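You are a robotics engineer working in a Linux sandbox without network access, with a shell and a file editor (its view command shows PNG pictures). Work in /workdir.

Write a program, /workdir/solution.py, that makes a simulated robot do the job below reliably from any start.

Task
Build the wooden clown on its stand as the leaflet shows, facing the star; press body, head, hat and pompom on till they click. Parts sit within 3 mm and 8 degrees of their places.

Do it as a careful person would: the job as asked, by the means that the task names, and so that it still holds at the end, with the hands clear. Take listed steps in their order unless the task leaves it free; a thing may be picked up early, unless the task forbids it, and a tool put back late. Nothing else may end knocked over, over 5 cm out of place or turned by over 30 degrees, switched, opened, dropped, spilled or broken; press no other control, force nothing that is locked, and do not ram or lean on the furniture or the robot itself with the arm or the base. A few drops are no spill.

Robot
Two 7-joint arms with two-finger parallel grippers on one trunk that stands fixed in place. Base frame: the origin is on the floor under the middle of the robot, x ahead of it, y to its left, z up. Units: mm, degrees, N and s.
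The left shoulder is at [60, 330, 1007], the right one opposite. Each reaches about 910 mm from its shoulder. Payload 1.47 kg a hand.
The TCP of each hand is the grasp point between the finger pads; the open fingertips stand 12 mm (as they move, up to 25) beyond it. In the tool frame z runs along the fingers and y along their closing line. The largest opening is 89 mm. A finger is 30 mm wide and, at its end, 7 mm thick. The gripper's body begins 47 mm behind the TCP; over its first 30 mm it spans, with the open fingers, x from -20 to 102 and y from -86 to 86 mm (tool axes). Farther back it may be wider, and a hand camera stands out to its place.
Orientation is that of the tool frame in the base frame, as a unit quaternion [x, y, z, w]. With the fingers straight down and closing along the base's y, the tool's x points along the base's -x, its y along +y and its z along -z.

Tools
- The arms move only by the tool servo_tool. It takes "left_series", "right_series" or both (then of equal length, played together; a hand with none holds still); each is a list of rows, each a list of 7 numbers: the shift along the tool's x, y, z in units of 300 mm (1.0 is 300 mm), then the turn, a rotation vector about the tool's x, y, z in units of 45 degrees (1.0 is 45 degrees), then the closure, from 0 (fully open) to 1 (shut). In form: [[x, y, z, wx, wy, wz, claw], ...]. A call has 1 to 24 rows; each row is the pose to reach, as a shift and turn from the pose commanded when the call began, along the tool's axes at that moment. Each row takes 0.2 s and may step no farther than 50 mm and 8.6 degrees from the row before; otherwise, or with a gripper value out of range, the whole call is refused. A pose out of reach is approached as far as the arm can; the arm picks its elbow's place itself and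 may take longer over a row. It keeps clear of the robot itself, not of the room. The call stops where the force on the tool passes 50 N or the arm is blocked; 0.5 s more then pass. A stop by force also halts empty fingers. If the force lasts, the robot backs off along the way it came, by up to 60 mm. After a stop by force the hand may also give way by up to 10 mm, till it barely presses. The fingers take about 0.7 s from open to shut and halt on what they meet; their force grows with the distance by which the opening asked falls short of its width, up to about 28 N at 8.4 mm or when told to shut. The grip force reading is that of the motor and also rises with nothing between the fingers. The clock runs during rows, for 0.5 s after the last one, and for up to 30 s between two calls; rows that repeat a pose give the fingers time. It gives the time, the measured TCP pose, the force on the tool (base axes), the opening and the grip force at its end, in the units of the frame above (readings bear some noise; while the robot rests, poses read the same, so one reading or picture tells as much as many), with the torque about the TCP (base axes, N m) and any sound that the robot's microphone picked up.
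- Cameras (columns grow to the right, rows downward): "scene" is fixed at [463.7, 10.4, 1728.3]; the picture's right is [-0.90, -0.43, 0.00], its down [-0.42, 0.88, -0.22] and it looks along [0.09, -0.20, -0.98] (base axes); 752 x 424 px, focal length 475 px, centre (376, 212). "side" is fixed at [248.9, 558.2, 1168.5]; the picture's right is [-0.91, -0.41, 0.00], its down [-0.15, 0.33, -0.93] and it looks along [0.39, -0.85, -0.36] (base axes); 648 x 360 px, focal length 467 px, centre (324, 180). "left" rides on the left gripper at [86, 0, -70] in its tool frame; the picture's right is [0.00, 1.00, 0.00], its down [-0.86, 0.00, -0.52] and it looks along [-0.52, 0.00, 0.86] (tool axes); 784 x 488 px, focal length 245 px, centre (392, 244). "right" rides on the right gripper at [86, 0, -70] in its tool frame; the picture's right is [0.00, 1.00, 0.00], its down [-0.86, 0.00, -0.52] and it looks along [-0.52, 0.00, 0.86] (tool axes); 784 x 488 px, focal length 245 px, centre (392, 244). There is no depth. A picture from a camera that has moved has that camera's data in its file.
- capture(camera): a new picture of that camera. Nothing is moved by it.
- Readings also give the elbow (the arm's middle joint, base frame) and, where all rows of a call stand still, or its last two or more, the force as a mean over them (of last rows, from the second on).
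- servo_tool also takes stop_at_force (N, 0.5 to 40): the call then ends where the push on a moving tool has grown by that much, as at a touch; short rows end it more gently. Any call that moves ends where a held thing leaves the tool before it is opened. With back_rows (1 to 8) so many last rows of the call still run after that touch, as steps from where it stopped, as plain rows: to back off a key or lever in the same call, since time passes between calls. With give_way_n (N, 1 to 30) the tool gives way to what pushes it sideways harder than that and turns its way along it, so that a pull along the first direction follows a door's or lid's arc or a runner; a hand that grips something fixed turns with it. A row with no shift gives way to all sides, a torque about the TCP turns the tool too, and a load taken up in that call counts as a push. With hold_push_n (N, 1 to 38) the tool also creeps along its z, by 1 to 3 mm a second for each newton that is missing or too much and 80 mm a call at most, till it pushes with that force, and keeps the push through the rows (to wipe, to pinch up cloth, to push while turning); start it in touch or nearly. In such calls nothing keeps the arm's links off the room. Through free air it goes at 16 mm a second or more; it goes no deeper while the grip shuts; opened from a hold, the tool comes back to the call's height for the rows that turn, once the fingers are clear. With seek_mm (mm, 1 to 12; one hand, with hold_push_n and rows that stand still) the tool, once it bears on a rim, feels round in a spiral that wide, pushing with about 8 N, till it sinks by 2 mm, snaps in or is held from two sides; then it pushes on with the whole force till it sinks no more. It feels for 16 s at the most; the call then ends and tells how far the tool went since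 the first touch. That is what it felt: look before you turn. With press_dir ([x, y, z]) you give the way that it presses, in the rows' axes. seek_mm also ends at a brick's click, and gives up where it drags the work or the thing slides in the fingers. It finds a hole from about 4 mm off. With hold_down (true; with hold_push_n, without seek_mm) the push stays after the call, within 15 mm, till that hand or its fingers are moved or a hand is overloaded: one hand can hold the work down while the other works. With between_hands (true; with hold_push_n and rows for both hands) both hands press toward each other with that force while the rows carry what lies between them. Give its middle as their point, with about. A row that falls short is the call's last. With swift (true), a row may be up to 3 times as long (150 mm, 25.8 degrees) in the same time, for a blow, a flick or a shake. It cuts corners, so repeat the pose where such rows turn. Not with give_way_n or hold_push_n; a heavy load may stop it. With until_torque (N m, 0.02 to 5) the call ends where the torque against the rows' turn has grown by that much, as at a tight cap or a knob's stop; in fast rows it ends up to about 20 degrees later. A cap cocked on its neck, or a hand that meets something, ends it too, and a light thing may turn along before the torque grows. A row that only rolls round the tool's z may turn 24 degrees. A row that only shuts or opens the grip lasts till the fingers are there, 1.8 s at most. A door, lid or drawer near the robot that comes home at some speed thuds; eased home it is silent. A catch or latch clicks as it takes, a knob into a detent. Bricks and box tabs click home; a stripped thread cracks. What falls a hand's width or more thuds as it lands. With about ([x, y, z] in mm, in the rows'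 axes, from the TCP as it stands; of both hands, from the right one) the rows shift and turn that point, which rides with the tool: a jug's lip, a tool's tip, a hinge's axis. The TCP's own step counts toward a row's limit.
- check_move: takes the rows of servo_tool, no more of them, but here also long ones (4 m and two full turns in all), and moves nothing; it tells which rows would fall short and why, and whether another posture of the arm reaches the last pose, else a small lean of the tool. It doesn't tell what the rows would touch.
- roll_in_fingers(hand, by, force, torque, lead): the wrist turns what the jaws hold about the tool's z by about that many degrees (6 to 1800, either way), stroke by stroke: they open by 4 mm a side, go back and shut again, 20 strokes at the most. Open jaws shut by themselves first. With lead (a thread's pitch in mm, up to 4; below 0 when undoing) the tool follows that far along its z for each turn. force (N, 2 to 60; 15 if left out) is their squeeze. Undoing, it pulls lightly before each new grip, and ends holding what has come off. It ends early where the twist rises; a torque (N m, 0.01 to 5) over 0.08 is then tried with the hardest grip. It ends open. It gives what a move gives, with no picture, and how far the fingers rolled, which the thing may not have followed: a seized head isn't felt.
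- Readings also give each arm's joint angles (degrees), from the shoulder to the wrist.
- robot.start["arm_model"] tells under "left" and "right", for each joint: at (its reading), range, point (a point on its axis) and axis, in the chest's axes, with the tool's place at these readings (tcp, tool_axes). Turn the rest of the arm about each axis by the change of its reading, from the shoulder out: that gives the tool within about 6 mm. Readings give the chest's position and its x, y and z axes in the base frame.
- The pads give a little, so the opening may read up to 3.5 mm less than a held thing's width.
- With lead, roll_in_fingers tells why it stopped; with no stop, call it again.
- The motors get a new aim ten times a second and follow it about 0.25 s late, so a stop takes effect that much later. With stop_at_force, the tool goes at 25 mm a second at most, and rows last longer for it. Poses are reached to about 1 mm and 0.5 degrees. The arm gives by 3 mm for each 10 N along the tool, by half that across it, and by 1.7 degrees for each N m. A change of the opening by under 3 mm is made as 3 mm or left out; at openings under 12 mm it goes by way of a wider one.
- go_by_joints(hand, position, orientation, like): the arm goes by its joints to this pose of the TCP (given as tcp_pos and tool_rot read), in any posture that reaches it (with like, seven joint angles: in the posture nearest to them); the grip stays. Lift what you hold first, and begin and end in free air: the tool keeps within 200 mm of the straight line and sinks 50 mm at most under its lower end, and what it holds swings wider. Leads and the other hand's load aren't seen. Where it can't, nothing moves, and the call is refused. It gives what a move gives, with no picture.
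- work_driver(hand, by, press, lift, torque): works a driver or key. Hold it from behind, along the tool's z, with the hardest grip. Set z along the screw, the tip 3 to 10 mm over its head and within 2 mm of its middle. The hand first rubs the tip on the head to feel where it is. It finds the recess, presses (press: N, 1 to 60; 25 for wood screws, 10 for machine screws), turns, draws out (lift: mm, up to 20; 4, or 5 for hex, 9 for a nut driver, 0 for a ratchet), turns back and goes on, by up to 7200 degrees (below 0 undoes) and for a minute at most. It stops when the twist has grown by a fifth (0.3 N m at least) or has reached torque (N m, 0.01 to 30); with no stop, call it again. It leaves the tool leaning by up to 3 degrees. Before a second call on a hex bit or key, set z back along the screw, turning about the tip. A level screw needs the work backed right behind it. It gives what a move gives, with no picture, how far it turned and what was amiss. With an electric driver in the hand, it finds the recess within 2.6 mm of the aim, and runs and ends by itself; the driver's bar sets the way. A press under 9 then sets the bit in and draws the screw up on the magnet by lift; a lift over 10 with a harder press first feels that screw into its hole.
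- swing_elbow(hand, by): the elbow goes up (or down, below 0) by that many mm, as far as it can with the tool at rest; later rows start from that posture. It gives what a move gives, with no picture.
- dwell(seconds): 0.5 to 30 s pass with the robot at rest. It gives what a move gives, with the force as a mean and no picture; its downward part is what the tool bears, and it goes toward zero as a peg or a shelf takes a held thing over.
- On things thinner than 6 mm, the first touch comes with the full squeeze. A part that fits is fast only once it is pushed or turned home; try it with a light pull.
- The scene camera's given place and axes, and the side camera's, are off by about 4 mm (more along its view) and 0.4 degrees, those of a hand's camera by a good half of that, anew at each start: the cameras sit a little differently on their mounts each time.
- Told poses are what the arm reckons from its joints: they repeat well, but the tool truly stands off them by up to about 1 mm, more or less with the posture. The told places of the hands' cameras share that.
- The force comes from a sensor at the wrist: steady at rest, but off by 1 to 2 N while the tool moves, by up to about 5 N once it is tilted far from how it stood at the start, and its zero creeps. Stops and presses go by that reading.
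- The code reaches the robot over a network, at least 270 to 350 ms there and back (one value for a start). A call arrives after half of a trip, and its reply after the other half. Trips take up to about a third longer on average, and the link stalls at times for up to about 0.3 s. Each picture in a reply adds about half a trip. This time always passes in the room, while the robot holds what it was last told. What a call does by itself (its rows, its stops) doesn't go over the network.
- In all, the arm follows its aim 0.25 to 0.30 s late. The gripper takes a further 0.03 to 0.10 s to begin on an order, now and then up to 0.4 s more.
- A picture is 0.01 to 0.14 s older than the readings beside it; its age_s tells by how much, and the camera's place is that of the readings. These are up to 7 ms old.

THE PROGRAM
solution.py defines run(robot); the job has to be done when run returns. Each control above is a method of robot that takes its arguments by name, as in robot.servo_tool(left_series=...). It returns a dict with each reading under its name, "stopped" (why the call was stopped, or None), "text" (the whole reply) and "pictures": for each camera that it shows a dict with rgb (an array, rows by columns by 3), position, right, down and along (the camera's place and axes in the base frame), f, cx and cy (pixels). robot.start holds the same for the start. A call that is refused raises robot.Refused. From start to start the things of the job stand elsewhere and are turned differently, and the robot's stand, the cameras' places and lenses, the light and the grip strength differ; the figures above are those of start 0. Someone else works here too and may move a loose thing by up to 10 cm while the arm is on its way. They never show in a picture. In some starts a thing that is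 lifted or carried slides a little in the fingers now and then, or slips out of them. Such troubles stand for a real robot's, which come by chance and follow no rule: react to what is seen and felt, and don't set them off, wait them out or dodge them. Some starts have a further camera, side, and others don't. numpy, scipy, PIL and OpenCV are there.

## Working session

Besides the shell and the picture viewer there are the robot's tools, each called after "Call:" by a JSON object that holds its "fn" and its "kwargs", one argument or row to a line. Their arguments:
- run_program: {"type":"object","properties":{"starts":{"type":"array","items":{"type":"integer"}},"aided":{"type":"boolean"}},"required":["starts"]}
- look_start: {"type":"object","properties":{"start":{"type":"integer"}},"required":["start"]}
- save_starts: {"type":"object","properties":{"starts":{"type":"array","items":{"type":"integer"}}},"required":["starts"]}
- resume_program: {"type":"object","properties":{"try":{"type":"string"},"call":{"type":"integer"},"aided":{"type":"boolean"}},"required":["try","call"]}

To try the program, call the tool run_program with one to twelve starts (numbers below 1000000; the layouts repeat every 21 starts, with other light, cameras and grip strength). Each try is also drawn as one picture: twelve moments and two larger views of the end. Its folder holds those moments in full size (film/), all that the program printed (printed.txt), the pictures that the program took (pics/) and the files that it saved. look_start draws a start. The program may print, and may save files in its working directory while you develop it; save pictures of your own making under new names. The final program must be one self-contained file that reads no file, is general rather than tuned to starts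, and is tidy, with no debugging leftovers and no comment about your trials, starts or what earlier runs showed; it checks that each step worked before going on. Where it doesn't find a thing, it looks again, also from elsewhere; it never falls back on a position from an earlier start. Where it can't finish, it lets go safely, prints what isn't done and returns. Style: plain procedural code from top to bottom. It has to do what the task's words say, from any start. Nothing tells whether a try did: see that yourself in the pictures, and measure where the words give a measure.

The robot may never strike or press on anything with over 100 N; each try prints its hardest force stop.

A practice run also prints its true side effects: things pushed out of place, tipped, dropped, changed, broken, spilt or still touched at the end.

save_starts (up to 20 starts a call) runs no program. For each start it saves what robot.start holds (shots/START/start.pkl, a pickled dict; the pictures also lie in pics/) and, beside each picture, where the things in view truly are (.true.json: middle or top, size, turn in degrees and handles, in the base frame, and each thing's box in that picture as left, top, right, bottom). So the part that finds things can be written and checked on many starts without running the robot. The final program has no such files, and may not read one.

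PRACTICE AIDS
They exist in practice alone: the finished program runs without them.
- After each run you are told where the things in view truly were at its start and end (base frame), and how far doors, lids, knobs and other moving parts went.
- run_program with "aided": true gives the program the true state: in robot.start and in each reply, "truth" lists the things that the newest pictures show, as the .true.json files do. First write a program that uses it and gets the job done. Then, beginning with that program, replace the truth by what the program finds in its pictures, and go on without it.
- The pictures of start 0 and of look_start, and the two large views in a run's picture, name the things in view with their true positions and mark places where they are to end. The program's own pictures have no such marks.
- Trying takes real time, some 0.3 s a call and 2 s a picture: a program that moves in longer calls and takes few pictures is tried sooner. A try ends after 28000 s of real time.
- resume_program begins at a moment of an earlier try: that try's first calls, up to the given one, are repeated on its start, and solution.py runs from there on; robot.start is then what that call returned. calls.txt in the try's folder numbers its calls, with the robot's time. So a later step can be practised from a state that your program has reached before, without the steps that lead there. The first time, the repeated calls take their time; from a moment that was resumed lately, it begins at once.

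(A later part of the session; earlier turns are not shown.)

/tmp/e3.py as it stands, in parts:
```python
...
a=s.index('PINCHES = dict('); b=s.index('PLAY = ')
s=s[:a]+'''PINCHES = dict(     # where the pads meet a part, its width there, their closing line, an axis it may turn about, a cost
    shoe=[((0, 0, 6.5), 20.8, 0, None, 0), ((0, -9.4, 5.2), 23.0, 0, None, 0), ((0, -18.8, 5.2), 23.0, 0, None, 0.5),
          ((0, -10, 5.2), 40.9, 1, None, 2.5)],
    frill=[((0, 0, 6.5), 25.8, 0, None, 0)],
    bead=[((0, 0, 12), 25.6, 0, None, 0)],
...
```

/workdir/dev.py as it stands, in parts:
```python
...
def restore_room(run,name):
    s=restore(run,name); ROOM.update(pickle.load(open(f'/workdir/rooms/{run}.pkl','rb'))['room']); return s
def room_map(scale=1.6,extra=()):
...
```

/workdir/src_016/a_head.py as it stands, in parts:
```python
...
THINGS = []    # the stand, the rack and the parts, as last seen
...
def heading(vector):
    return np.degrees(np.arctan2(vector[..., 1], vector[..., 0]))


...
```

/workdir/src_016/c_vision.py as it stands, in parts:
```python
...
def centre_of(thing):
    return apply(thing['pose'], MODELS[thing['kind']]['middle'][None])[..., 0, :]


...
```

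```bash
cd /workdir && cat src/c_vision2.py src/e_survey.py
```

```text
# ---------------------------------------------------------------- finding things

SEARCH_ORDER = ('rack', 'stand', 'balloon', 'body', 'head', 'ruff', 'hair', 'hat', 'shoe', 'shoe', 'arm', 'arm',
                'bead', 'bead', 'frill', 'frill', 'pompom')
SURE = dict(rack=1.3, stand=1.1, balloon=1.4, body=1.35, head=1.3, ruff=1.35, hair=1.45, hat=1.1, shoe=1.45, arm=1.35,
            bead=1.1, frill=1.15, pompom=1.35)       # scores from which a find is beyond doubt
LYING = ('body', 'head', 'arm')
SLABS = ('stand', 'rack')
MAIN_COLOURS = dict(rack=[WOOD], stand=[DARK], balloon=[GREEN], body=[BLUE], head=[WHITE], ruff=[WHITE], hair=[RED],
                    hat=[BLUE, YELLOW, WOOD], shoe=[RED], arm=[YELLOW], bead=[BLUE, YELLOW, WOOD], frill=[WHITE], pompom=[WHITE, DARK])


def likeness(pictures, kind, poses):
    """How well a part at each of these poses agrees with the colours in and round its image."""
    model = MODELS[kind]
    points = apply(poses, model['probes']).astype(np.float32)
    normals = (model['normals'] @ np.swapaxes(poses[:, :3, :3], 1, 2)).astype(np.float32)
    main = MODELS['colours'][:, MAIN_COLOURS[kind]].sum(1)
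    inner, inner_count, outer, outer_count = 0, 0.05, 0, 0.05
    for picture in pictures:
        facing = (unit(picture['pose'][:3, 3] - points) * normals).sum(-1)
        index, seen = index_at(picture, points)
        weight = seen * np.maximum(facing, 0) * model['weights']
        agreement = MODELS['colours'][index, model['colours']]
        if len(MAIN_COLOURS[kind]) > 1:
            agreement = 0.4 * agreement + 0.6 * main[index]
        inner = inner + (weight * (agreement - 0.7 * MODELS['colours'][index, TABLE])).sum(1)
        inner_count = inner_count + weight.sum(1)
        index, seen = index_at(picture, points + (3 + 4 * (kind in SLABS)) * normals)
        weight = seen * (np.abs(facing) < 0.3) * model['weights']
        outer = outer + (weight * (main[index] - 0.5 * MODELS['colours'][index, TABLE])).sum(1)
        outer_count = outer_count + weight.sum(1)
    middles = apply(poses, model['middle'][None])[:, 0]
    on_table = (middles[:, 0] > ROOM['front'] - 10) & (edge_gap(middles) > 3)
    return np.where(on_table, inner / inner_count - 0.5 * outer / outer_count, -1)


def ground(points):
    """The height at which things rest below some points: on the table, the stand's plate or the rack."""
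    height = np.full(points.shape[:-1], ROOM['top'])
    for thing in known_things():
        if thing['kind'] in SLABS:
            size = MODELS[thing['kind']]['pieces'][0]['corners'].max(0)
            local = (points - thing['pose'][:3, 3]) @ thing['pose'][:3, :2]
            height[(np.abs(local) < size[:2] - 1.5).all(-1)] = ROOM['top'] + size[2]
    return height


def set_on_table(kind, rotations, middles, lifts=0.0, anywhere=False):
    """Poses with these rotations, the part's middle over these spots and its lowest point on the table or ground."""
    model = MODELS[kind]
    poses = frame(middles - rotations @ model['middle'], rotations)
    hull = apply(poses, model['hull'])
    poses[..., 2, 3] += lifts + ((ground(hull) if anywhere else ROOM['top']) - hull[..., 2]).max(-1)
    return poses


def view_past(picture, things, anywhere):
    """A picture without some known things; in a search anywhere, the bare plate and rack count as table."""
    bodies, index = list(picture['hands']), picture['index']
    for thing in things:
        pieces = MODELS[thing['kind']]['pieces']
        if anywhere and thing['kind'] in SLABS:
            bare = MODELS['colours'][index, pieces[0]['colours'][0]] > 0.4
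            bare &= ~uncovered(picture, [(pieces[:1], thing['pose'])])
            index, pieces = np.where(bare, colour_index(np.full(3, 128)), index), pieces[1:]
        bodies.append((pieces, thing['pose']))
    return dict(picture, index=index, clear=uncovered(picture, bodies))


def likely_spots(pictures, kind, height, near, reach, anywhere):
    """Places over the table where the pictures agree on a part's main colours."""
    spots = np.mgrid[ROOM['front']:880:4, ROOM['wall']:280:4, height:height + 1].reshape(3, -1).T
    spots = spots[(length(spots[:, :2] - near[:2]) < reach) & (edge_gap(spots) > 6)]
    spots[:, 2] += (ground(spots) - ROOM['top']) * anywhere
    votes, views = np.zeros(len(spots)), 0.7
    for picture in pictures:
        index, seen = index_at(picture, spots)
        votes, views = votes + seen * MODELS['colours'][index][:, MAIN_COLOURS[kind]].sum(1), views + seen
    votes, found = votes / views, []
    while len(votes) and votes.max() > 0.2 and len(found) < 40:
        around = length(spots - spots[votes.argmax()])
        close = around < MODELS[kind]['radius']
        found.append(np.average(spots[close], 0, votes[close] ** 3))
        votes[(length(spots - found[-1]) < 0.8 * MODELS[kind]['radius']) | (around < 6)] = 0
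    return found


def scatter(kind, spot, rests, count):
    """Rotations and middles of a part resting anyhow near a spot."""
    return (turn('Z', RNG.uniform(0, 360, count)) @ rests[RNG.integers(len(rests), size=count)],
            spot + RNG.normal(0, 0.15 * MODELS[kind]['radius'], (count, 3)))


def anneal(pictures, kind, spot, rests, anywhere):
    """The pose near a spot that best agrees with the pictures: one of rest, unless the part may be leaning."""
    model, leaning = MODELS[kind], anywhere or kind in ('arm', 'balloon')
    count = 150 if len(rests) > 1 else 80
    rotations, middles = scatter(kind, spot, rests, count)
    lifts = np.full(count, 2.0 * (kind == 'balloon'))
    for scale in np.geomspace(1, 0.1, 12 if len(rests) > 1 else 8):
        poses = set_on_table(kind, rotations, middles, lifts, anywhere)
        scores = likeness(pictures, kind, poses)
        best = np.argsort(-scores)[np.arange(count) % max(2, int(count * 0.2 * scale))]
        fresh = np.arange(count) >= 2
        free = (RNG.random(count) < 0.4) * fresh * leaning
        swings = RNG.normal(0, 20 * scale, (count, 3)) * np.c_[free, free, fresh]
        swings[:, 2] += 180 * fresh * (RNG.random(count) < 0.1)
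        rotations = from_vector(swings * [1, 1, 0]) @ turn('Z', swings[:, 2]) @ rotations[best]
        middles = middles[best] + RNG.normal(0, (2 + 0.12 * model['radius']) * scale, (count, 3)) * fresh[:, None]
        lifts = np.maximum(0, lifts[best] + RNG.normal(0, 4 * scale, count) * free)
    return poses[scores.argmax()], scores.max()


def clearance(thing):
    """How high a thing's lowest point is over the ground."""
    hull = apply(thing['pose'], MODELS[thing['kind']]['hull'])
    return (hull[:, 2] - (ROOM['top'] if thing['kind'] in SLABS else ground(hull))).min()


def leeway_at_rest(thing):
    """A thing that stands flat on the ground is kept so; any other may lie anyhow."""
    standing = abs(thing['pose'][2, 2]) > 0.9999 and abs(clearance(thing)) < 1.5
    return (np.eye(3), (5, 5, 0.2), (0.05, 0.05, 15)) if standing else (np.eye(3), (5, 5, 2), (10, 10, 15))


def spin_to_marks(pictures, thing, around):
    """Turns a head or an arm about its axis if its marks agree far better with the pictures then; tells if so.

    The thing gets 'marked', how clearly the marks were seen where they belong.
    """
    model, (colour, axis) = MODELS[thing['kind']], SPINS[thing['kind']]
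    angles = (np.arange(0, 360, 6.0) + 180) % 360 - 180
    poses = thing['pose'] @ axis @ frame(rotation=turn('Z', angles)) @ invert(axis)
    points, facings = apply(poses, model['marks']), model['facings'] @ np.swapaxes(poses[:, :3, :3], 1, 2)
    plain = [piece for piece in model['pieces'] if colour not in piece['colours']]
    votes = np.zeros(len(angles))
    for picture in pictures:
        eye = picture['pose'][:3, 3]
        index, seen = index_at(picture, points)
        weights = seen * np.maximum(0, (unit(eye - points) * facings).sum(-1))
        shown = np.nonzero(weights)
        if len(shown[0]):
            bodies = bodies_in(picture, around) + [(plain, thing['pose'])]
            depth, met = first_hits(eye, unit(points[shown] - eye), bodies)
            alike = np.array([piece is not None and colour in piece['colours'] for piece in met])
            weights[shown] *= (depth > length(points[shown] - eye) - 1.5) & ~alike
            closeness = min(1, 160 / length(centre_of(thing) - eye))
            votes += 5 * closeness * (weights * (MODELS['colours'][index, colour] - 0.35)).mean(1)
    best = (votes - np.abs(angles) / 1000).argmax()
    best = best * (votes[best] > votes[0] + 0.25)
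    if best: log('  spin', thing['kind'], 'by %.0f votes %.2f against %.2f' % (angles[best], votes[best], votes[0]))  # DEV
    DEV['votes'] = votes  # DEV
    thing.update(pose=poses[best], marked=votes[best])
    return best > 0


def turn_to_tufts(pictures, thing, around, margin):
    """Turns the pompom about its middle if its tufts, bald cap and hole agree better with the pictures; tells if so."""
    axis, count = thing['pose'][:3, 2], 700
    middle = thing['pose'][:3, 3] + 7.5 * axis
    heights = np.linspace(-1, 1, count)
    ways = np.r_[[axis], turn('ZY', 137.5 * np.arange(count), np.degrees(np.arccos(heights)))[:, :, 2]]
    tufted = np.interp(ways @ ways.T, (-0.85, -0.72, -0.45, -0.1), (0, -1, -1, 1))
    votes = np.zeros(len(ways))
    for picture in pictures:
        eye, points = picture['pose'][:3, 3], middle + 8.2 * ways
        scale = picture['f'] / project(picture, middle)[1]
        facing = (unit(eye - points) * ways).sum(1)
        seen = index_at(picture, points)[1] & (facing > 0.15)
        seen &= first_hits(eye, unit(points - eye), bodies_in(picture, around))[0] > length(points - eye)
        if (seen & (facing > 0.4)).sum() < 25:
            continue
        grey = np.log(picture['rgb'].mean(2) + 10)
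        blurs = [cv2.GaussianBlur(grey, (0, 0), size * scale) for size in (0.5, 1.0, 2.6)]
        speckle = cv2.GaussianBlur(np.abs(grey - blurs[0]), (0, 0), 0.6 * scale)
        column, row = np.where(seen[:, None], project(picture, points)[0], 0).astype(int).T
        weights = seen * np.clip(facing - 0.35, 0, 0.4)
        speckle = np.log(speckle[row, column] + 1e-3)
        speckle = np.clip(speckle - np.percentile(speckle[weights > 0], 75) + 0.55, -0.5, 0.5)
        closeness = min(1, scale / 2) ** 2
        votes += closeness * tufted @ (weights * speckle) / 15
        column, row = np.where(seen[:, None], project(picture, middle + 7.2 * ways)[0], 0).astype(int).T
        pitted = seen * np.minimum(facing, 0.6) * np.clip(((blurs[2] - blurs[1])[row, column] - 0.12) * 8, -1.2, 2)
        votes += closeness * pitted[(ways @ ways.T).argmin(1)]
    best = votes.argmax() * (votes.max() > votes[0] + margin)
    if best: log('  tufts by %.0f votes %.2f against %.2f' % (angle_between(axis, ways[best]), votes[best], votes[0]))  # DEV
    DEV['votes'] = votes, ways  # DEV
    thing['pose'] = frame(middle, swing_between(axis, ways[best])) @ shifted(thing['pose'], -middle)
    return best > 0


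def refine(pictures, thing, around, reaches=(6, 4, 3, 2, 2), anchor=None, leeway=None):
    """Fits a single thing to the pictures and scores it."""
    fit(pictures, [thing], [leeway or leeway_at_rest(thing)], around, reaches, anchor)
    if thing['kind'] in SPINS and spin_to_marks(pictures, thing, around):
        fit(pictures, [thing], [leeway or leeway_at_rest(thing)], around, reaches, anchor)
    thing['score'] = likeness(pictures, thing['kind'], thing['pose'][None])[0] + thing['support']
    return thing


def best_spin(pictures, thing, around, rests):
    """Tries turns about a thing's middle that mainly move its small features, and keeps the best fit."""
    kind, angles = thing['kind'], np.arange(0, 360, 8.0)
    for _ in range(2 if len(rests) > 1 else int(kind in (*SLABS, 'shoe'))):
        axes = thing['pose'][:3, :3]
        spins = [turn('Z', [180]) @ axes]
        if len(rests) > 1:
            spins += [axes @ turn(axis, angles) @ turn('Y', flip) for axis in 'XZ' for flip in (0, 180)]
            spins += [scatter(kind, 0, rests, 500)[0]]
        spins = np.concatenate(spins)
        spins = spins[angle_between(spins[:, :, 1], axes[:, 1]) > 15]
        poses = frame(centre_of(thing) - spins @ MODELS[kind]['middle'], spins)
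        rival = refine(pictures, dict(kind=kind, pose=poses[likeness(pictures, kind, poses).argmax()]), around)
        if rival['score'] < thing['score']:
            break
        thing = rival
    return thing


def settle(pictures, thing, around):
    """Lays a find flat on the ground if it nearly lies so.  A shoe's outline tells which way up it is."""
    kind, axes = thing['kind'], thing['pose'][:3, :3]
    if abs(axes[2, 2]) < 0.94 or kind in ('arm', 'balloon'):
        return thing
    flats = []
    for over in (0, 180)[:1 + (kind == 'shoe')]:
        turned = axes @ turn('Y', over)
        up = np.sign(turned[2, 2]) * UP
        turned = swing_between(turned[:, 2], up) @ turned
        flat = dict(kind=kind, pose=set_on_table(kind, turned, centre_of(thing), anywhere=True))
        flats.append(refine(pictures, flat, around))
    flat = max(flats, key=lambda flat: flat['support'] + 0.015 * flat['pose'][2, 2])
    log('  settle', kind, 'tilt %.0f support %.2f score %.2f ->' % (angle_between(axes[:, 2], UP), thing['support'], thing['score']), ['%.0f %.2f %.2f' % (f['pose'][2, 2], f['support'], f['score']) for f in flats])  # DEV
    return flat if flat['support'] > thing['support'] - 0.07 and flat['score'] > thing['score'] - 0.25 else thing


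def look_for(pictures, kind, around, near=np.zeros(3), reach=np.inf, anywhere=False, seeds=5):
    """The best find of a part among things already known, or None.  A part that may be anywhere may lie anyhow."""
    model = MODELS[kind]
    views = [view_past(picture, around, anywhere) for picture in pictures]
    rests = model['rests'] if anywhere or kind in LYING else np.eye(3)[None]
    main = model['probes'][np.isin(model['colours'], MAIN_COLOURS[kind])]
    height = np.percentile(apply(set_on_table(kind, rests, np.zeros(3)), main)[..., 2], 60)
    spots, finds = [], []
    for spot in likely_spots(views, kind, height, near, reach, anywhere):
        close = sorted((view for view in views if within(view, project(view, spot)[0], 15)),
                       key=lambda view: project(view, spot)[1])[:7]
        if close:
            poses = set_on_table(kind, *scatter(kind, spot, rests, 30), anywhere=anywhere)
            spots.append((likeness(close, kind, poses).max(), spot, close))
    spots.sort(key=lambda spot: -spot[0])
    candidates = [(*anneal(close, kind, spot, rests, anywhere), close) for _, spot, close in spots[:seeds]]
    candidates.sort(key=lambda candidate: -candidate[1])
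    for pose, score, close in candidates[:4]:
        if score < max(0.15, candidates[0][1] - 0.3):
            break
        thing = refine(close, dict(kind=kind, pose=pose), around)
        if thing['support'] > 0.3:
            thing = best_spin(close, thing, around, rests)
            thing = settle(close, thing, around) if anywhere else thing
        finds.append(thing)
    for thing in finds: log('  candidate', kind, centre_of(thing), 'tilt %.0f score %.2f support %.2f' % (angle_between(thing['pose'][:3, 2], UP), thing['score'], thing['support']))  # DEV
    return max(finds, key=lambda thing: thing['score'], default=None)
# ---------------------------------------------------------------- survey

SURVEY_VIEWS = {       # TCP, azimuth, tilt and roll: varied enough to calibrate the cameras
    'right': [((560, -340, 905), 0, 25, 0), ((620, -300, 905), 0, 8, -75), ((710, -330, 905), -5, 40, 0),
              ((620, -190, 905), 5, 68, 0), ((700, -120, 905), 18, 35, 0), ((580, -170, 905), 0, 8, 75)],
    'left': [((560, 190, 905), -5, 25, 0), ((620, 150, 905), -10, 8, -75), ((710, 160, 905), -10, 40, 0),
             ((610, 40, 905), -15, 68, 0), ((700, -10, 905), -25, 35, 0), ((570, 20, 905), -20, 8, 75)]}
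PARKING = {'right': frame((400, -330, 1090), aim(5, 20)), 'left': frame((420, 380, 1080), aim(0, 20))}


def park(hand):
    """Takes an empty hand out of the way, after the other one if that hems it in; a load stays over the table."""
    arm, other = ARMS[hand], ARMS[OTHER[hand]]
    if arm['load'] is None and np.abs(arm['joints'] - arm['parked']).max() > 15:
        try:
            travel(hand, arm['parked'])
        except NoWay:
            aside = inverse(OTHER[hand], frame((560, other['pivots'][0][1], 950), other['pose'][:3, :3]), other['joints'])
            travel(OTHER[hand], other['parked'] if other['load'] is None else aside[0][0])
            travel(hand, arm['parked'])


def measure_room(pictures):
    """Finds the table's front edge, the wall at its right and the foot of the leaflets."""
    xs, ys = np.arange(400, 920, 2.0), np.arange(-800, 300, 2.0)
    spots = np.stack(np.broadcast_arrays(xs[:, None], ys, ROOM['top']), -1)
    votes, views = 0, 1e-9
    for picture in pictures:
        index, seen = index_at(picture, spots)
        weight = seen / project(picture, spots)[1] ** 2
        votes, views = votes + weight * MODELS['colours'][index, TABLE], views + weight
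    table = cv2.morphologyEx((votes / views > 0.5).astype(np.uint8), cv2.MORPH_OPEN, np.ones((7, 7)))
    count, labels, sizes, _ = cv2.connectedComponentsWithStats(table)
    table = labels == 1 + sizes[1:, cv2.CC_STAT_AREA].argmax() if count > 1 else table
    wide = np.flatnonzero(table.sum(0) > 50)
    if len(wide) < 120:
        return
    ends = ndimage.grey_closing(xs[::-1][table[::-1].argmax(0)][wide], 41)
    ends = np.maximum(ndimage.grey_erosion(ends, 15), np.median(ends) - 45)
    ROOM.update(wall=ys[wide[0]] - 2, front=np.median(xs[table[:, wide].argmax(0)]) - 8, leaflet=(ys[wide], ends))


def measure_clutter(pictures):
    """Fills with points the space over the table that no picture shows to be empty or taken by a known thing."""
    cells = np.moveaxis(np.mgrid[ROOM['front'] + 15:850:4, ROOM['wall'] + 15:400:4, 4:120:4], 0, -1) + ROOM['top'] * UP
    empty, views = 0, 0
    for picture in pictures:
        known = ~uncovered(picture, bodies_in(picture, THINGS)[2:])
        plain = (MODELS['colours'][picture['index'], TABLE] > 0.5) | (cv2.dilate(np.uint8(known), np.ones((4, 4))) > 0)
        free, seen = index_at(dict(picture, index=plain), cells)
        eye = picture['pose'][:3, 3]
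        behind = eye + (cells - eye) * ((eye[2] - ROOM['top']) / np.maximum(eye[2] - cells[..., 2:], 1))
        seen &= free | ((behind[..., 0] > ROOM['front'] + 12) & (room_gap(behind + 10 * UP) > 7))
        empty, views = empty + (free & seen), views + seen
    full = empty < 0.15 * views + 0.5 * (views < 6)
    full[..., 0] = ndimage.binary_opening(full[..., 0] & (views[..., 0] > 1), np.ones((2, 2)))
    for level in range(1, full.shape[2]):
        below = full[..., level - 1]
        full[..., level] &= below | ndimage.binary_dilation(below) & (views[..., level] > 2)
    ROOM['clutter'] = cells[full & ~ndimage.binary_erosion(full, border_value=1)]


def blind_costs(eyes, target, things):
    """For each place of an eye, a cost for how much of some things near a spot, and of their marks, is hidden."""
    costs = np.zeros(len(eyes))
    near = [thing for thing in known_things() if length(centre_of(thing) - target) < 150]
    hands = [(hand_pieces(ARMS[hand]['opening']), ARMS[hand]['pose']) for hand in HANDS if ARMS[hand]['load']]
    for thing in things:
        model = MODELS[thing['kind']]
        bodies = hands + [(MODELS[other['kind']]['core'], other['pose']) for other in near if other is not thing]
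        points = apply(thing['pose'], model['points'])
        for point in points[np.argsort(length(points - target))[:240:40]]:
            hidden = first_hits(point, unit(eyes - point), bodies)[0] < length(eyes - point)
            costs += hidden * (1 if thing is things[0] else 1 / len(things))
        if 'marks' in model and thing is things[0]:
            shown, bodies = 0, bodies + [(model['core'], thing['pose'])]
            for point, facing in zip(apply(thing['pose'], model['marks'][:10]), model['facings'] @ thing['pose'][:3, :3].T):
                ways = unit(eyes - point)
                shown += np.maximum(0, ways @ facing) * (first_hits(point, ways, bodies)[0] > length(eyes - point))
            costs += 4 * np.maximum(0, 1 - shown / 2)
    return costs


def best_looks(hand, looks, target, ideal, things, apart, coming):
    """The best ten of some looks at a spot for which the arm is free, and its postures.

    A look is the azimuth and slope of the line of sight, the camera's roll, its range, and where it shows the spot.
    """
    azimuths, slopes, rolls, ranges, right, down = looks.T
    sights = unit(np.c_[right, down, np.ones(len(looks))])
    axes = aim(azimuths, slopes, rolls)
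    ways, eyes = axes[:, :, 2], target - axes[:, :, 2] * ranges[:, None]
    poses = frame(eyes, axes @ swing_between(sights, UP)) @ invert(CAMERA_MOUNT)
    heights = room_gap(apply(poses, hand_points(FULL_OPENING)[::25])).min(1)
    joints, reached = inverse(hand, poses)
    costs = (angle_between(ways, ideal) / 25 + ranges / 40 + np.maximum(0, 55 - heights) / 30 + 2 * strain(joints)
             + np.abs(joints - ARMS[hand]['joints']).max(1) / 120 + blind_costs(eyes, target, things))
    for picture in apart:
        costs += np.maximum(0, 65 - angle_between(ways, target - picture['pose'][:3, 3])) / 12
    order, obstacles, free = np.argsort(costs), all_obstacles(), []
    order = order[(reached & (heights > 18) & (poses[:, 0, 3] > 340))[order]]
    while len(order) and len(free) < 10:
        batch, order = order[:30], order[30:]
        for posture in [None, *coming]:
            batch = batch[free_gaps(hand, joints[batch], obstacles, posture) > 18] if len(batch) else batch
        free += list(batch)
    DEV['vantages'] = [(costs[i], ranges[i], slopes[i], azimuths[i]) for i in free[:3]] + DEV['vantages'] if len(looks) < 1000 else [(costs[i], ranges[i], slopes[i], azimuths[i]) for i in free]  # DEV
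    return looks[free[:10]], joints[free[:10]]


def vantages(hand, target, ideal, *wishes, count=1200):
    """Free postures from which a hand's camera looks at a spot about along an ideal direction, the best first."""
    spread = RNG.choice([1, 3], count)
    ways = unit(ideal) + RNG.normal(0, 0.22, (count, 3)) * spread[:, None]
    low, high = (-360, 0, -360, 105, -0.35, -0.45), (360, 110, 360, 300, 0.35, 0.05)
    looks = np.c_[heading(ways), angle_between(ways, -UP), RNG.uniform(-180, 180, count),
                  RNG.uniform(105, 150 + 50 * spread), RNG.uniform(low[4:], high[4:], (count, 2))]
    looks, rough = best_looks(hand, looks, target, ideal, *wishes)
    if not len(looks):
        return []
    nearby = np.resize(looks, (400, 6)) + RNG.normal((0, 0, 0, -25, 0, 0), (8, 8, 15, 30, 0.12, 0.12), (400, 6))
    return [*best_looks(hand, np.r_[looks, np.clip(nearby, low, high)], target, ideal, *wishes)[1][:3], *rough]


def watch(hand, target, ideal, things, apart, coming=()):
    """Takes a picture that shows a spot and some things well, and not as other pictures do.

    The place stays free when the other arm takes some coming postures.
    """
    postures = vantages(hand, target, ideal, things, apart, coming)
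    for i, posture in enumerate(postures):
        try:
            travel(hand, posture, 40 + 5 * i)
        except NoWay:
            continue
        log('watch', hand, 'no. %d cost %.1f range %.0f slope %.0f azimuth %.0f' % (i, *DEV['vantages'][i]))  # DEV
        return snapshot(hand)
    raise NoWay('the %s hand finds no place to look from' % hand)


def sweep(jitter=0.0):
    """Pictures of the whole table from high up."""
    pictures = []
    for hand in HANDS:
        park(OTHER[hand])
        for position, azimuth, tilt, roll in SURVEY_VIEWS[hand]:
            for rise in (0, 50, 100):
                spot = np.maximum(position + RNG.uniform(-jitter, jitter, 3), (0, ROOM['wall'] + 175, 0))
                pose = frame(spot + rise * UP, aim(azimuth, tilt, roll))
                joints, reached = inverse(hand, pose)
                if reached[0] and free_gaps(hand, joints, all_obstacles())[0] > 10:
                    travel(hand, joints[0])
                    pictures.append(snapshot(hand))
                    break
        park(hand)
    return pictures


def take_stock(pictures):
    """Looks for everything; what is not found for certain counts as lost."""
    for thorough in (False, True):
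        for kind in SEARCH_ORDER:
            if sum(thing['kind'] == kind for thing in THINGS) < SEARCH_ORDER.count(kind):
                thing = look_for(pictures, kind, THINGS, seeds=12 if thorough else 4)
                if thing and thing['score'] > SURE[kind] - 0.2 * thorough:
                    THINGS.append(thing)


def survey(start):
    """Looks the table over with both hands: calibrates their cameras, measures the room and finds the things."""
    ROOM.update(top=740.0, front=490.0, wall=-480.0, leaflet=([0], [845.0]),
                clutter=np.mgrid[490:850:25, -600:400:25, 860:861].reshape(3, -1).T)
    scene = picture_from(start['pictures']['scene'])
    develop(scene, table_colour([scene]))
    measure_room([scene])
    for hand in HANDS:
        ARMS[hand]['parked'] = inverse(hand, PARKING[hand])[0][0]
    park(HANDS[1])
    pictures = sweep()
    study(pictures)


def study(pictures):
    for hand in HANDS:
        ARMS[hand]['table'] = table_colour([picture for picture in pictures if picture['hand'] == hand])
    for picture in pictures:
        develop(picture, ARMS[picture['hand']]['table'])
    fit(pictures, [], [], reaches=(16, 10, 6, 3, 2), calibrate=True)
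    measure_room(pictures)
    take_stock(pictures)
    marks = [thing for thing in THINGS if thing['kind'] in ('stand', 'bead', 'hat', 'shoe', 'body')]
    fit(pictures, marks, [leeway_at_rest(thing) for thing in marks], [thing for thing in THINGS if all(
        thing is not mark for mark in marks)], (3, 2, 2), calibrate=True)
    measure_clutter(pictures)
    for kind in SEARCH_ORDER[1:]:
        if sum(thing['kind'] == kind for thing in THINGS) < SEARCH_ORDER.count(kind):
            THINGS.append(dict(kind=kind, pose=None, lost=True, score=0))
    log('room', ROOM['front'], ROOM['wall'], ROOM['leaflet'][1].min(), 'clutter', len(ROOM['clutter']), 'found', len(known_things()), ' '.join('%s %.2f' % (t['kind'], t['score']) for t in THINGS))  # DEV
```

```bash
cd /workdir && cat lg tp.py dev.py mkroom.py; ls runs/016_start11 | head -20; ls rooms
```

```text
#!/bin/bash
# lg RUN [level] [from] [to] : compact view of a dev log. level 0: key events; 1: + fits; 2: all
f=runs/$1/log.txt; lv=${2:-0}; a=${3:-0}; b=${4:-99999}
awk -v a=$a -v b=$b -F'[][|]' '{ if ($0 ~ /^\[[0-9]+\|/) t=$2+0; if (t>=a && t<=b) print }' $f | case $lv in
0) grep -E "\] (==|SETBACK|EXCEPTION|SEAT|pressed|STOPPED|HEARD|found again)|^[^[]" | sed -E 's/width [0-9.]+//; s/size \[[^]]*\] //; s/  +/ /g' | cut -c1-170;;
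1) grep -v -E "\] (hop|picture|  candidate|glide|watch|refused|  rival|  settle)" | sed -E 's/spread \[.*//; s/  +/ /g' | cut -c1-230;;
*) sed -E 's/  +/ /g' | cut -c1-260;;
esac
exec(open('/workdir/dev.py').read())
DEV['out']=open('/dev/null','w')
def layout(n):
    T={}
    for f in glob.glob(f'/workdir/shots/{n}/pics/*.true.json')+glob.glob(f'/workdir/shots/{n}/*.true.json'):
        d=json.load(open(f)); d=d if isinstance(d,list) else d.get('things',d)
        for t in d: T[(t['name'],tuple(t['centre']))]=t
    load_arms(pickle.load(open(f'/workdir/shots/{n}/start.pkl','rb')))
    THINGS.clear()
    for t in T.values():
        t=dict(t,kind=KIND[t['name']]); p=truepose(t,1 if t['kind']!='arm' else RNG.choice([-1,1]))
        if t['kind']!='balloon' and not (t['kind']=='arm' and t['tilt']<20): p=set_on_table(t['kind'],p[:3,:3],apply(p,MODELS[t['kind']]['middle'][None])[0])
        THINGS.append(dict(kind=t['kind'],pose=p))
    y=[t for t in THINGS if t['kind']=='balloon'][0]['pose'][1,3]
    THINGS.append(dict(kind='rack',pose=frame((640,y+3,740))))
    ROOM.update(top=740.0, front=490.0, wall=y-600, leaflet=([0],[858.0]), clutter=np.zeros((0,3)))
    for h in HANDS: ARMS[h]['parked']=ARMS[h]['joints']=inverse(h,PARKING[h])[0][0]
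def simulate(n):
    layout(n); stand=[t for t in THINGS if t['kind']=='stand'][0]; out=[]; T0=time.process_time()
    for kind in STEPS:
        for part in [t for t in THINGS if t['kind']==kind]:
            s=kind+':'; t0=time.process_time(); seats=free_seats(kind)
            for _ in range(4):
                try:
                    ms=plan_moves(part,[stand['pose']@x for x in seats])
                    if not ms:
                        m=plan_shove(part); s+='S%s%d/%.0f '%(m['hand'][0],heading(m['stroke']),m['cost']); part['pose']=shifted(part['pose'],45*unit(m['stroke'])); continue
                except Setback as e: s+='FAIL(%s)'%str(e)[:10]; part.update(seat=seats[0],pose=stand['pose']@seats[0]); break
                for m in ms:
                    if m['action']=='mount':
                        seat=min(seats,key=lambda x:misfit(kind,m['place'],stand['pose']@x)[0])
                        part.update(seat=seat,pose=stand['pose']@seat); d=misfit(kind,m['place'],part['pose'])[1]
                        s+='M%d'%angle_between((m['place']@m['grip'])[:3,2],-UP)+('^%d'%(d+.5) if d>1 else '')
                        if kind in CLICKING:
                            try: m=plan_touch(part,*pressing_grips(kind),part['pose']); s+='p%d'%angle_between((m['place']@m['grip'])[:3,2],-UP)
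                            except Setback: s+='pFAIL'
                        elif kind not in ROUND:
                            p=part['pose']; part['pose']=p@frame(rotation=turn('Z',RNG.choice([-10,10])))
                            try: plan_touch(part,*grips_for(part),p)
                            except Setback: s+='sFAIL'
                            part['pose']=p
                    elif m['action']=='set down': part['pose']=m['place']; s+='_'
                    else: s+=('>' if m['action']=='pass' else '')+m['hand'][0].upper()
                if 'seat' in part: break
            out.append(s+('(%.0fs)'%(time.process_time()-t0) if time.process_time()-t0>12 else ''))
    print(n,'%.0fs'%(time.process_time()-T0),' '.join(out),flush=True)
if __name__=='__main__':
    for n in sys.argv[1].split(','): simulate(int(n))
import sys,glob,json,pickle,time,os
for m in sorted(glob.glob('/workdir/src/*.py')): exec(compile(open(m).read(),m,'exec'))
from PIL import Image
DEV['out']=sys.stdout
np.set_printoptions(precision=2,suppress=True,linewidth=220)
KIND={'doll stand':'stand','clown shoe':'shoe','ankle frill':'frill','striped leg bead':'bead','clown body':'body','clown arm':'arm','neck ruff':'ruff','clown head':'head','yarn hair ring':'hair','clown hat':'hat','pompom':'pompom','wooden balloon':'balloon'}
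build_models(); build_colour_table(); ROOM['top']=740.
def sheet(ims,cols,out='/tmp/a.png'):
    h,w=ims[0].shape[:2]
    W=np.zeros((h*((len(ims)+cols-1)//cols),w*cols,3),np.uint8)
    for k,i in enumerate(ims): W[(k//cols)*h:(k//cols+1)*h,(k%cols)*w:(k%cols+1)*w]=i
    Image.fromarray(W).save(out)
def show(pic,things,around=(),half=None,size=360,ctr=None,label=''):
    P=centre_of(things[0]) if ctr is None else ctr
    half=half or MODELS[things[0]['kind']]['radius']*1.25+3
    uv,d=project(pic,P); r=half*pic['f']/d; k=size/2/r
    A=np.array([[1/k,0,uv[0]-r-.5+.5/k],[0,1/k,uv[1]-r-.5+.5/k]])
    im=np.clip(cv2.warpAffine(pic['rgb']*[1.05,1.15,1.2],A,(size,size),flags=cv2.INTER_CUBIC|cv2.WARP_INVERSE_MAP),0,255).astype(np.uint8)
    for t in things:
        line=outline(pic,MODELS[t['kind']]['pieces'],t['pose'],bodies_in(pic,[o for o in [*things,*around] if o is not t]))
        if line is None: continue
        off,fitn=find_edges(pic,line,2)
        for p,n,o,f in zip(line['pixels'],line['normals'],off*line['coarse'],fitn):
            a=(p-uv+r)*k; b=(p+n*o-uv+r)*k
            cv2.circle(im,(int(a[0]),int(a[1])),1,(255,0,255),-1)
            if f>0.12: cv2.line(im,(int(a[0]),int(a[1])),(int(b[0]),int(b[1])),(0,255,0),1)
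    if label: cv2.putText(im,label,(3,14),0,0.45,(0,0,0),3); cv2.putText(im,label,(3,14),0,0.45,(255,255,255),1)
    return im
def classes(pic):
    pal=np.array([(90,120,140),(255,255,255),(20,20,20),(255,0,0),(0,60,255),(255,255,0),(200,130,60),(0,220,100)],float)
    P=MODELS['colours'][pic['index']]
    im=P@pal+(1-P.sum(2,keepdims=True))*[255,0,255]
    im[~pic['clear']]*=0.6
    return im.clip(0,255).astype(np.uint8)
def oldpic(f,h='right',corr=None,table=None):
    c=json.load(open(f.replace('.png','.json')))
    T=frame(c['position'],Rotation.from_matrix(np.array([c['right'],c['down'],c['along']]).T).as_matrix())
    hands=[]
    for k in HANDS:
        tool=T@invert(CAMERA_MOUNT) if k==h else frame(c[k+'_tcp_pos'],Rotation.from_quat(c[k+'_tool_rot']).as_matrix())
        hands.append((hand_pieces(c[k+'_width'])[:10 if k==h else 99],tool))
    p=dict(raw=np.array(Image.open(f).convert('RGB')),pose=T if corr is None else T@corr,f=c['f'],centre=np.array([c['cx'],c['cy']],float),hand=h,hands=hands,doubt=0.4,truth=c.get('truth',[]),name=f)
    develop(p,table_colour([p]) if table is None else table)
    return p
def loadpic(f,table=None):
    s=pickle.load(open(f.replace('.png','.pkl'),'rb'))
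    p=dict(raw=np.array(Image.open(f.replace('.pkl','.png')).convert('RGB')),told=s['told'],pose=s['pose'],f=s['f'],centre=s['centre'],hand=s['hand'],doubt=0.4,truth=s['truth'],name=f,state=s,
      hands=[(hand_pieces(s['arms'][h]['opening'])[:10 if h==s['hand'] else None],s['arms'][h]['pose']) for h in HANDS])
    if table is None: table=s['arms'][s['hand']]['table']
    if table is not None: develop(p,table)
    return p
def loadsurvey(run,cal=True):
    n=int(run.split('start')[-1])%21
    load_arms(pickle.load(open(f'/workdir/shots/{n%20}/start.pkl','rb')))
    ps=[loadpic(f) for f in sorted(glob.glob(f'/workdir/runs/{run}/p0*.png'))[:12]]
    ROOM.update(top=740.0, front=490.0, wall=-480.0, leaflet=([0],[845.0]), clutter=np.zeros((0, 3)))
    for h in HANDS: ARMS[h]['table']=table_colour([p for p in ps if p['hand']==h])
    for p in ps: develop(p,ARMS[p['hand']]['table'])
    for h in HANDS: ARMS[h]['mount']=np.eye(4)
    for p in ps: p['pose']=p['told']
    if cal:
        fit(ps,[],[],reaches=(16,10,6,3,2),calibrate=True)
        measure_room(ps)
    truth={}
    for p in ps:
        for t in p['truth'] or []: truth[(t['name'],tuple(t['centre']))]=t
    return ps,[dict(t,kind=KIND[t['name']]) for t in truth.values() if t['name'] in KIND]
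RUNS=['007_start2','007_start13','008_start7','008_start8','008_start10','008_start11','008_start14']
def mvec(h): return np.r_[ARMS[h]['mount'][:3,3],to_vector(ARMS[h]['mount'][:3,:3])]
def truepose(t,sign=1):
    R=turn('ZX',t['yaw'],sign*t['tilt']); k=t['kind']
    return frame(np.array(t['centre'])-R@MODELS[k]['box'],R)
def load12(run,pat):
    ps=[]
    for f in sorted(glob.glob(f'/workdir/runs/{run}_start12/{pat}.png')):
        p=oldpic(f,table=TABLE12); p['told']=p['pose']; p['pose']=p['told']@ARMS['right']['mount']
        p['truth']=[dict(t,kind=KIND[t['name']]) for t in p['truth'] if t['name'] in KIND]
        ps.append(p)
    return ps
def init12():
    global TABLE12
    load_arms(pickle.load(open('/workdir/shots/12/start.pkl','rb')))
    TABLE12=table_colour([oldpic(f) for f in glob.glob('/workdir/runs/004_start12/*_0.png')])
    ps=load12('004','*_0')[:8]
    fit(ps,[],[],reaches=(16,10,6,3,2),calibrate=True)
def loadclose(run):
    """survey + close pictures, things from truth; returns list of scenes (pictures, thing, around)"""
    ps,tr=loadsurvey(run)
    things=[dict(kind=t['kind'],pose=truepose(t),truth=t) for t in tr]
    for f in sorted(glob.glob(f'/workdir/runs/{run}/p0*.png'))[12:]:
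        p=loadpic(f); p['pose']=p['told']@ARMS[p['hand']]['mount']; ps.append(p)
    for t in things:
        t['pics']=[p for p in ps if any(x['name']==t['truth']['name'] and x['centre']==t['truth']['centre'] for x in p['truth']) and within(p,project(p,centre_of(t))[0],10) and project(p,centre_of(t))[1]<230]
        t['pics'].sort(key=lambda p:(p['state']['tag']!=t['kind'],project(p,centre_of(t))[1]))
    return ps,things
def boxc(t): return apply(t['pose'],MODELS[t['kind']]['box'][None])[0]
def restore(run,name):
    """state at a picture"""
    n=int(run.split('start')[-1])%21
    load_arms(pickle.load(open(f'/workdir/shots/{n%20}/start.pkl','rb')))
    s=pickle.load(open(f'/workdir/runs/{run}/{name}.pkl','rb'))
    ROOM.update(s['room'],clutter=np.zeros((0,3))); THINGS[:]=[dict(t) for t in s['things']]
    for h in HANDS:
        ARMS[h].update({k:v for k,v in s['arms'][h].items() if v is not None}); ARMS[h]['parked']=inverse(h,PARKING[h])[0][0]
        ARMS[h]['load']=None if s['loads'][h] is None else THINGS[s['loads'][h]]
        ARMS[h].setdefault('width',ARMS[h]['opening'])
    DEV['truth']=s['truth']
    return s
def pics(run,*ns): return [loadpic(f'/workdir/runs/{run}/p{n:03d}.png') for n in ns]
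def restore_room(run,name):
    s=restore(run,name); ROOM.update(pickle.load(open(f'/workdir/rooms/{run}.pkl','rb'))['room']); return s
def room_map(scale=1.6,extra=()):
    im=np.full((int(480*scale),int(1000*scale),3),255,np.uint8)
    def px(p): return np.c_[(400-p[:,1])*scale,(920-p[:,0])*scale].astype(int)
    def dots(p,c):
        for (u,v),cc in zip(px(p),np.broadcast_to(c,(len(p),3))): cv2.circle(im,(u,v),2,tuple(map(int,cc)),-1)
    c=ROOM['clutter']; c=c[np.argsort(c[:,2])]; dots(c,np.c_[np.clip((c[:,2]-740)*2.2,0,255),0*c[:,2]+120,255-np.clip((c[:,2]-740)*2.2,0,255)])
    dots(points_of(known_things()),(0,0,0))
    ys=np.arange(-600,400,2.); dots(np.c_[np.interp(ys,*ROOM['leaflet']),ys],(0,200,0))
    for p,c in extra: dots(p,c)
    return im
from dev import *
DEV['out']=open('/dev/null','w')
os.makedirs('rooms',exist_ok=True)
for run in sys.argv[1:]:
    THINGS.clear()
    ps,tr=loadsurvey(run,cal=False)
    for p in ps: p['doubt']=0.4
    t=time.time(); study(ps)
    pickle.dump(dict(room=dict(ROOM),things=[dict(t) for t in THINGS],mounts={h:ARMS[h]['mount'] for h in HANDS},tables={h:ARMS[h]['table'] for h in HANDS},truth=tr),open(f'rooms/{run}.pkl','wb'))
    print(run,'%.0f s'%(time.time()-t),ROOM['front'],ROOM['wall'],ROOM['leaflet'][1].min(),len(ROOM['clutter']),len(known_things()),flush=True)
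calls.txt
film
film.png
log.txt
p001.pkl
p001.png
p002.pkl
p002.png
p003.pkl
p003.png
p004.pkl
p004.png
p005.pkl
p005.png
p006.pkl
p006.png
p007.pkl
p007.png
p008.pkl
p008.png
015_start0.pkl
015_start1.pkl
015_start10.pkl
015_start12.pkl
015_start2.pkl
015_start3.pkl
015_start4.pkl
015_start5.pkl
015_start6.pkl
015_start7.pkl
015_start8.pkl
015_start9.pkl
```

```bash
cd /workdir && ./py mkroom.py 016_start11 016_start10 016_start20 016_start7 2>&1 | tail -5; ./lg 016_start11 0 | cut -c1-150 | head -120
```

```text
016_start11 30 s 490.0 -488.0 836.0 4250 17
016_start10 31 s 490.0 -486.0 852.0 4456 17
016_start20 26 s 488.0 -488.0 856.0 4250 17
016_start7 28 s 490.0 -538.0 856.0 5296 17
[100|38] == shoe pick right tilt 0 
[145|38] == shoe mount right tilt 0 
[186|42] SEAT shoe side 0.3 height 0.1 tilt 1.3 spin 1.1 None TRUE [-15. -10. 21.] tilt 0 yaw 0
[186|43] == shoe pick right tilt 0 
[211|44] == shoe mount right tilt 0 
[254|47] SEAT shoe side 0.4 height -0.1 tilt 1.6 spin 1.9 None TRUE [ 15. -10. 21.] tilt 0 yaw 0
[254|50] == frill pick left tilt 60 
[280|51] == frill mount left tilt 60 
[325|55] SEAT frill side 0.4 height -0.0 tilt 0.9 spin 0.0 None TRUE [-15. 0. 31.] tilt 0 yaw -54
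[325|57] == frill pick right tilt 15 
[350|57] == frill mount right tilt 15 
[387|61] SEAT frill side 0.4 height -0.1 tilt 1.4 spin 0.0 None TRUE [14. -0.8 31. ] tilt 0 yaw -120
[387|64] == bead pick right tilt 15 
[414|65] == bead mount right tilt 15 
[450|70] SEAT bead side 0.3 height 0.1 tilt 0.4 spin 0.0 None TRUE [15. -0.7 47. ] tilt 0 yaw -111
[450|72] == bead pick right tilt 15 
[477|73] == bead mount right tilt 15 
[516|77] SEAT bead side 0.7 height 0.0 tilt 0.4 spin 0.0 None TRUE [-15. -0.3 47. ] tilt 0 yaw 79
[516|92] == body pick left tilt 19 
[571|93] SETBACK the body is not seen in the left hand
[592|96] found again body [ 645.1 -179.7 758.7] score 1.72 <err [-0.2 0.4 -0.2] tilt 90/90 yaw 0>
[606|105] == body pick right tilt 17 
[630|106] == body pass left tilt 30 
[663|108] == body mount left tilt 30 
[716|113] HEARD snap
[716|113] pressed F [-2.5 1.1 11.1] moved [-0.1 -0.7 -1.1] asked [ -2.3 1.1 -13.2] CLICK
[721|113] SEAT body side 0.2 height 0.3 tilt 0.2 spin 0.3 None TRUE [ 0. 0. 97.] tilt 0 yaw 0
[750|129] SETBACK no hand gets at the arm
[750|147] == balloon pick right tilt 41 
[797|148] == balloon mount right tilt 45 
[802|148] SETBACK the balloon slipped out of the right hand
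[824|150] found again balloon [726.8 126.6 823.7] score 1.72 <err [ 1. 2. -0.1] tilt 3/5 yaw 0>
[836|159] == balloon pick right tilt 40 
[864|159] == balloon mount right tilt 45 
[902|164] SEAT balloon side 2.0 height 2.0 tilt 11.8 spin 0.0 None TRUE [-154.2 -49.7 61. ] tilt 12 yaw 39
[902|178] == arm shove right tilt 54 width None
[967|182] found again arm [758.9 -43.5 747.2] score 1.68 <err [-0. -1.9 0.8] tilt 99/90 yaw 1>
[995|199] SETBACK no hand gets at the arm
[995|213] == arm shove right tilt 44 width None
[1068|217] found again arm [758.7 -21.7 747.3] score 1.60 <err [ 0.8 -1. 0.3] tilt 91/90 yaw 1>
[1107|234] SETBACK no hand gets at the arm
[1142|241] == arm pick right tilt 13 
[1164|241] == arm pass left tilt 45 
[1189|244] == arm mount left tilt 45 
[1240|250] SETBACK the arm missed its peg
[1240|252] == arm pass right tilt 116 
[1269|256] SETBACK the arm has slid in the fingers
[1269|257] == arm mount left tilt 46 
[1301|260] SETBACK the arm has slid in the fingers
[1301|263] == arm pass right tilt 105 
[1333|268] SETBACK the arm has slid in the fingers
[1381|275] found again arm [ 625.2 -165.1 747.4] score 1.69 <err [0.2 1.1 0.5] tilt 93/90 yaw -0>
[1381|289] SETBACK no hand gets at the arm
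[1381|303] SETBACK no hand gets at the arm
[1381|315] SETBACK no hand gets at the arm
[1427|321] == arm pick right tilt 3 
[1443|321] == arm pass left tilt 15 
[1470|325] == arm mount left tilt 15 
[1518|330] SEAT arm side 0.3 height -0.7 tilt 1.9 spin 0.0 None TRUE [-38. 1. 100.] tilt 6 yaw -180
[1518|344] SETBACK no hand gets at the arm
[1518|359] SETBACK no hand gets at the arm
[1518|374] SETBACK no hand gets at the arm
[1518|389] SETBACK no hand gets at the arm
[1518|402] SETBACK no hand gets at the arm
[1518|417] SETBACK no hand gets at the arm
[1518|432] SETBACK no hand gets at the arm
[1518|446] SETBACK no hand gets at the arm
[1518|460] SETBACK no hand gets at the arm
[1518|475] SETBACK no hand gets at the arm
[1518|488] SETBACK no hand gets at the arm
```

```bash
cd /workdir && ./lg 016_start11 2 516 575 | cut -c1-220; ./lg 016_start11 2 795 810 | cut -c1-220; cat runs/016_start11/printed.txt | tail -5
```

```text
[516|76] glide right [697.2 -49.1 847.4] err [-0.3 0.4 -0.6] F [ 0.1 0.4 -0.1] w 34.0 
[516|77] picture p083 right bead mount
[516|77] picture p084 left bead mount
[516|77] fitted bead 0.76/235 <err [-0.7 -0.2 -0.3] tilt 0/0 yaw 0> stand 0.95/273 <err [-0.7 0.4 -0.7] tilt 0/0 yaw 0> spread [0.4 0.4 0.4 1.2 1.3 6.3]
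[516|77] SEAT bead side 0.7 height 0.0 tilt 0.4 spin 0.0 None TRUE [-15. -0.3 47. ] size [26.0, 26.0, 24.0] tilt 0 yaw 79
[516|92] plan body left total 11.7 first 3.9 grips 3731 192
[516|92] == body pick left tilt 19 width 64.0
[534|92] glide right [697.5 -55.4 870.8] err [ 0.5 0.3 -0.1] F [ 0. 0.7 -0.2] w 34.0 
[536|92] hop right [ 400. -330. 1090.] q [-12. -44. 7. 140. 9. 65. -13.] dq [ 2. -0. -1. 0. -1. -0. 1.] None
[538|92] route left by [0, np.int32(107), np.int32(1)] of 198 tries 1
[540|92] hop left [791.5 85.5 983.4] q [ 22. 41. -1. 69. -23. 41. -41.] dq [-1. 0. 1. -0. -1. 1. 0.] None
[541|92] hop left [769.3 33.8 821.8] q [ 21. 59. 2. 58. 5. 45. -50.] dq [-0. -0. 1. 0. -1. -0. 0.] None
[545|92] glide left [769.3 34.2 821.5] err [0. 0. 0.] F [ 0. 0.6 -0.4] w 71.9 
[545|92] picture p085 left body pick
[545|92] still there? body support 0.92 of 169 moved [ 0.2 -0.5 -0.1] [0.5 0. 0.2] <err [ 0.3 0.6 -0.7] tilt 90/90 yaw 0>
[547|92] glide left [773.2 29.9 811.3] err [ 0.7 -0.9 0.9] F [ 0.1 0.3 -0.5] w 71.9 
[550|92] glide left [780.3 25. 777.9] err [-0.9 0.6 -1.4] F [0.1 0.4 0. ] w 71.9 
[551|92] glide left [780.5 24.8 779.5] err [ 0.2 -0.2 0.6] F [ 0.2 0.4 -0.2] w 71.9 
[553|92] glide left [781.6 24.9 781.4] err [1.1 0.1 1.9] F [0.6 0.2 2.9] w 55.4 
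[553|92] gripped body opening 55.4 of 64.0
[555|92] glide left [780.9 24.7 814.6] err [-0.7 -0.2 -1.8] F [ 0.2 0.4 -0.9] w 55.1 
[555|92] picture p086 left body pick
[555|92] rival score 0.25 support 0.08 against 0.24 0.09 <err [-19.6 11.2 -7.2] tilt 91/91 yaw -37>
[555|92] rival score 0.25 support 0.09 against 0.24 0.09 <err [-20.8 10.9 4.5] tilt 84/91 yaw -38>
[555|92] rival score 0.52 support 0.24 against 0.24 0.09 <err [-14.7 -0.1 3.7] tilt 78/91 yaw -38>
[555|92] hold body 1 support 0.09 of 178 score 0.24 shift [-0.2 -0. -0.1] turn [ 0.3 0. -0.5] <err [-20.5 13.4 0. ] tilt 91/91 yaw -35> 
[558|93] route left by [0, np.int32(126), np.int32(1)] of 182 tries 4
[560|93] hop left [683.8 -50.3 917. ] q [ 22. 51. 12. 55. 2. 64. -77.] dq [-1. 0. 2. -0. -2. 0. 1.] None
[562|93] hop left [ 650.6 -156.7 816.4] q [ 33. 64. 5. 49. 16. 54. -104.] dq [-0. -0. 0. 1. -0. -0. 0.] None
[566|93] glide left [ 651. -156.8 781.5] err [ 0.4 -0.1 2.1] F [0.4 0.5 0.4] w 55.1 stopped in row 8 (left hand): the force on the tool changed by as much as was asked; the c
[567|93] glide left [ 651. -156.8 781.5] err [ 0.4 -0.1 2.1] F [0.3 0.3 0.3] w 55.1 stopped in row 1 (left hand): the force on the tool changed by as much as was asked; the c
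[569|93] glide left [ 651. -156.8 781.5] err [0. 0. 0.] F [0.3 0.6 0. ] w 71.9 
[571|93] glide left [ 649.5 -139.8 822.4] err [-0.6 -0.2 -0.7] F [ 0. 0.5 -0.2] w 71.9 
[571|93] SETBACK the body is not seen in the left hand
[572|93] glide left [ 649.1 -133.5 838.4] err [0.1 0.2 0.4] F [-0.1 0.9 -0.3] w 71.9 
[574|93] hop left [ 627.2 165.5 1046.9] q [ 11. 9. 3. 98. 9. 57. -58.] dq [ 0. -0. -1. 1. 0. -1. -0.] None
[795|147] glide right [718.8 114.2 854.6] err [-0.3 0.7 0.1] F [-0.5 2.7 0. ] w 26.7 
[795|147] gripped balloon opening 26.7 of 26.7
[797|147] glide right [714.7 113.5 856.3] err [ -6.4 1.4 -33.2] F [ 0.4 3.3 -0.2] w 26.7 stopped in row 5 (right hand): the arm was blocked; the commanded pose is now the measured
[797|148] picture p112 right balloon pick
[797|148] rival score 1.18 support 0.94 against 1.18 0.94 <err [-4.6 -0.9 1.7] tilt 7/4 yaw 0>
[797|148] rival score 1.18 support 0.94 against 1.18 0.94 <err [-4.7 -0.9 2.1] tilt 7/4 yaw 0>
[797|148] hold balloon 1 support 0.94 of 78 score 1.18 shift [ 0.6 0. -0.4] turn [ 0. -0.1 -0. ] <err [-4.6 -0.9 1.6] tilt 7/4 yaw 0> 
[797|148] == balloon mount right tilt 45 width 26.7
[800|148] glide right [707.8 113.2 858.2] err [ -6.5 -1.2 -38.8] F [ 0.7 2.9 -0.7] w 26.7 stopped in row 4 (right hand): the arm was blocked; the commanded pose is now the measured
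[800|148] route right by [0, np.int32(100), np.int32(1)] of 156 tries 4
[802|148] hop right [666.6 2.7 941.9] q [ 25. 35. 1. 77. 11. 54. -10.] dq [ 15. 14. -7. -5. -31. -23. 59.] stopped (right hand): the force on the tool passed its limit at 50 N (the readings are from after the stop); the 
[802|148] SETBACK the balloon slipped out of the right hand
[805|148] hop right [ 627. -192.2 1068.2] q [ 14. 2. 1. 106. -5. 48. 18.] dq [ 2. 0. -2. -0. 0. 0. -0.] None
[808|148] hop right [ 400. -330. 1090.] q [-12. -44. 7. 140. 9. 65. -13.] dq [ 1. 0. -1. 0. -1. -0. 1.] None
not done: the hair is not mounted
not done: the hat is not mounted
not done: the arm is not mounted
not done: the pompom is not mounted
the clown is not finished
```

```bash
cd /workdir && cat > e.py <<'EOF'
from dev import *
s=restore_room('016_start11','p013')
im=room_map()
Image.fromarray(im).save('/tmp/a.png')
for t in THINGS: print(t['kind'],centre_of(t),heading(t['pose'][:3,0]))
EOF
./py e.py
```

```text
rack [639.11 120.33 748.  ] -0.03037322409784694
stand [699.49 -44.79 750.01] -89.94971414013746
balloon [725.78 115.97 823.81] 72.60895513780822
body [783.71  22.11 758.5 ] -7.18523782032374
head [ 782.49 -326.01  762.48] 127.21052561306219
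ruff [ 553.14 -267.92  743.95] -25.555651785475984
hair [ 682.34 -334.45  743.95] -73.22950458973163
hat [ 693.07 -225.29  749.7 ] 173.95413815088853
shoe [ 762.03 -185.83  745.8 ] 120.43084109177359
shoe [ 585.47 -150.97  745.84] -166.92171436146836
arm [757.74 -59.52 746.5 ] -120.79552048605615
arm [583.48 -52.66 747.74] 134.12285184064498
bead [596.46  -3.23 751.86] 149.2983176428097
bead [589.28 185.03 751.95] 48.9317910402478
frill [ 662.77 -150.17  743.95] -148.18081428496515
frill [534.1   23.95 743.99] 39.56302466866154
pompom [ 762.05 -231.24  746.64] 55.64758962805128
```

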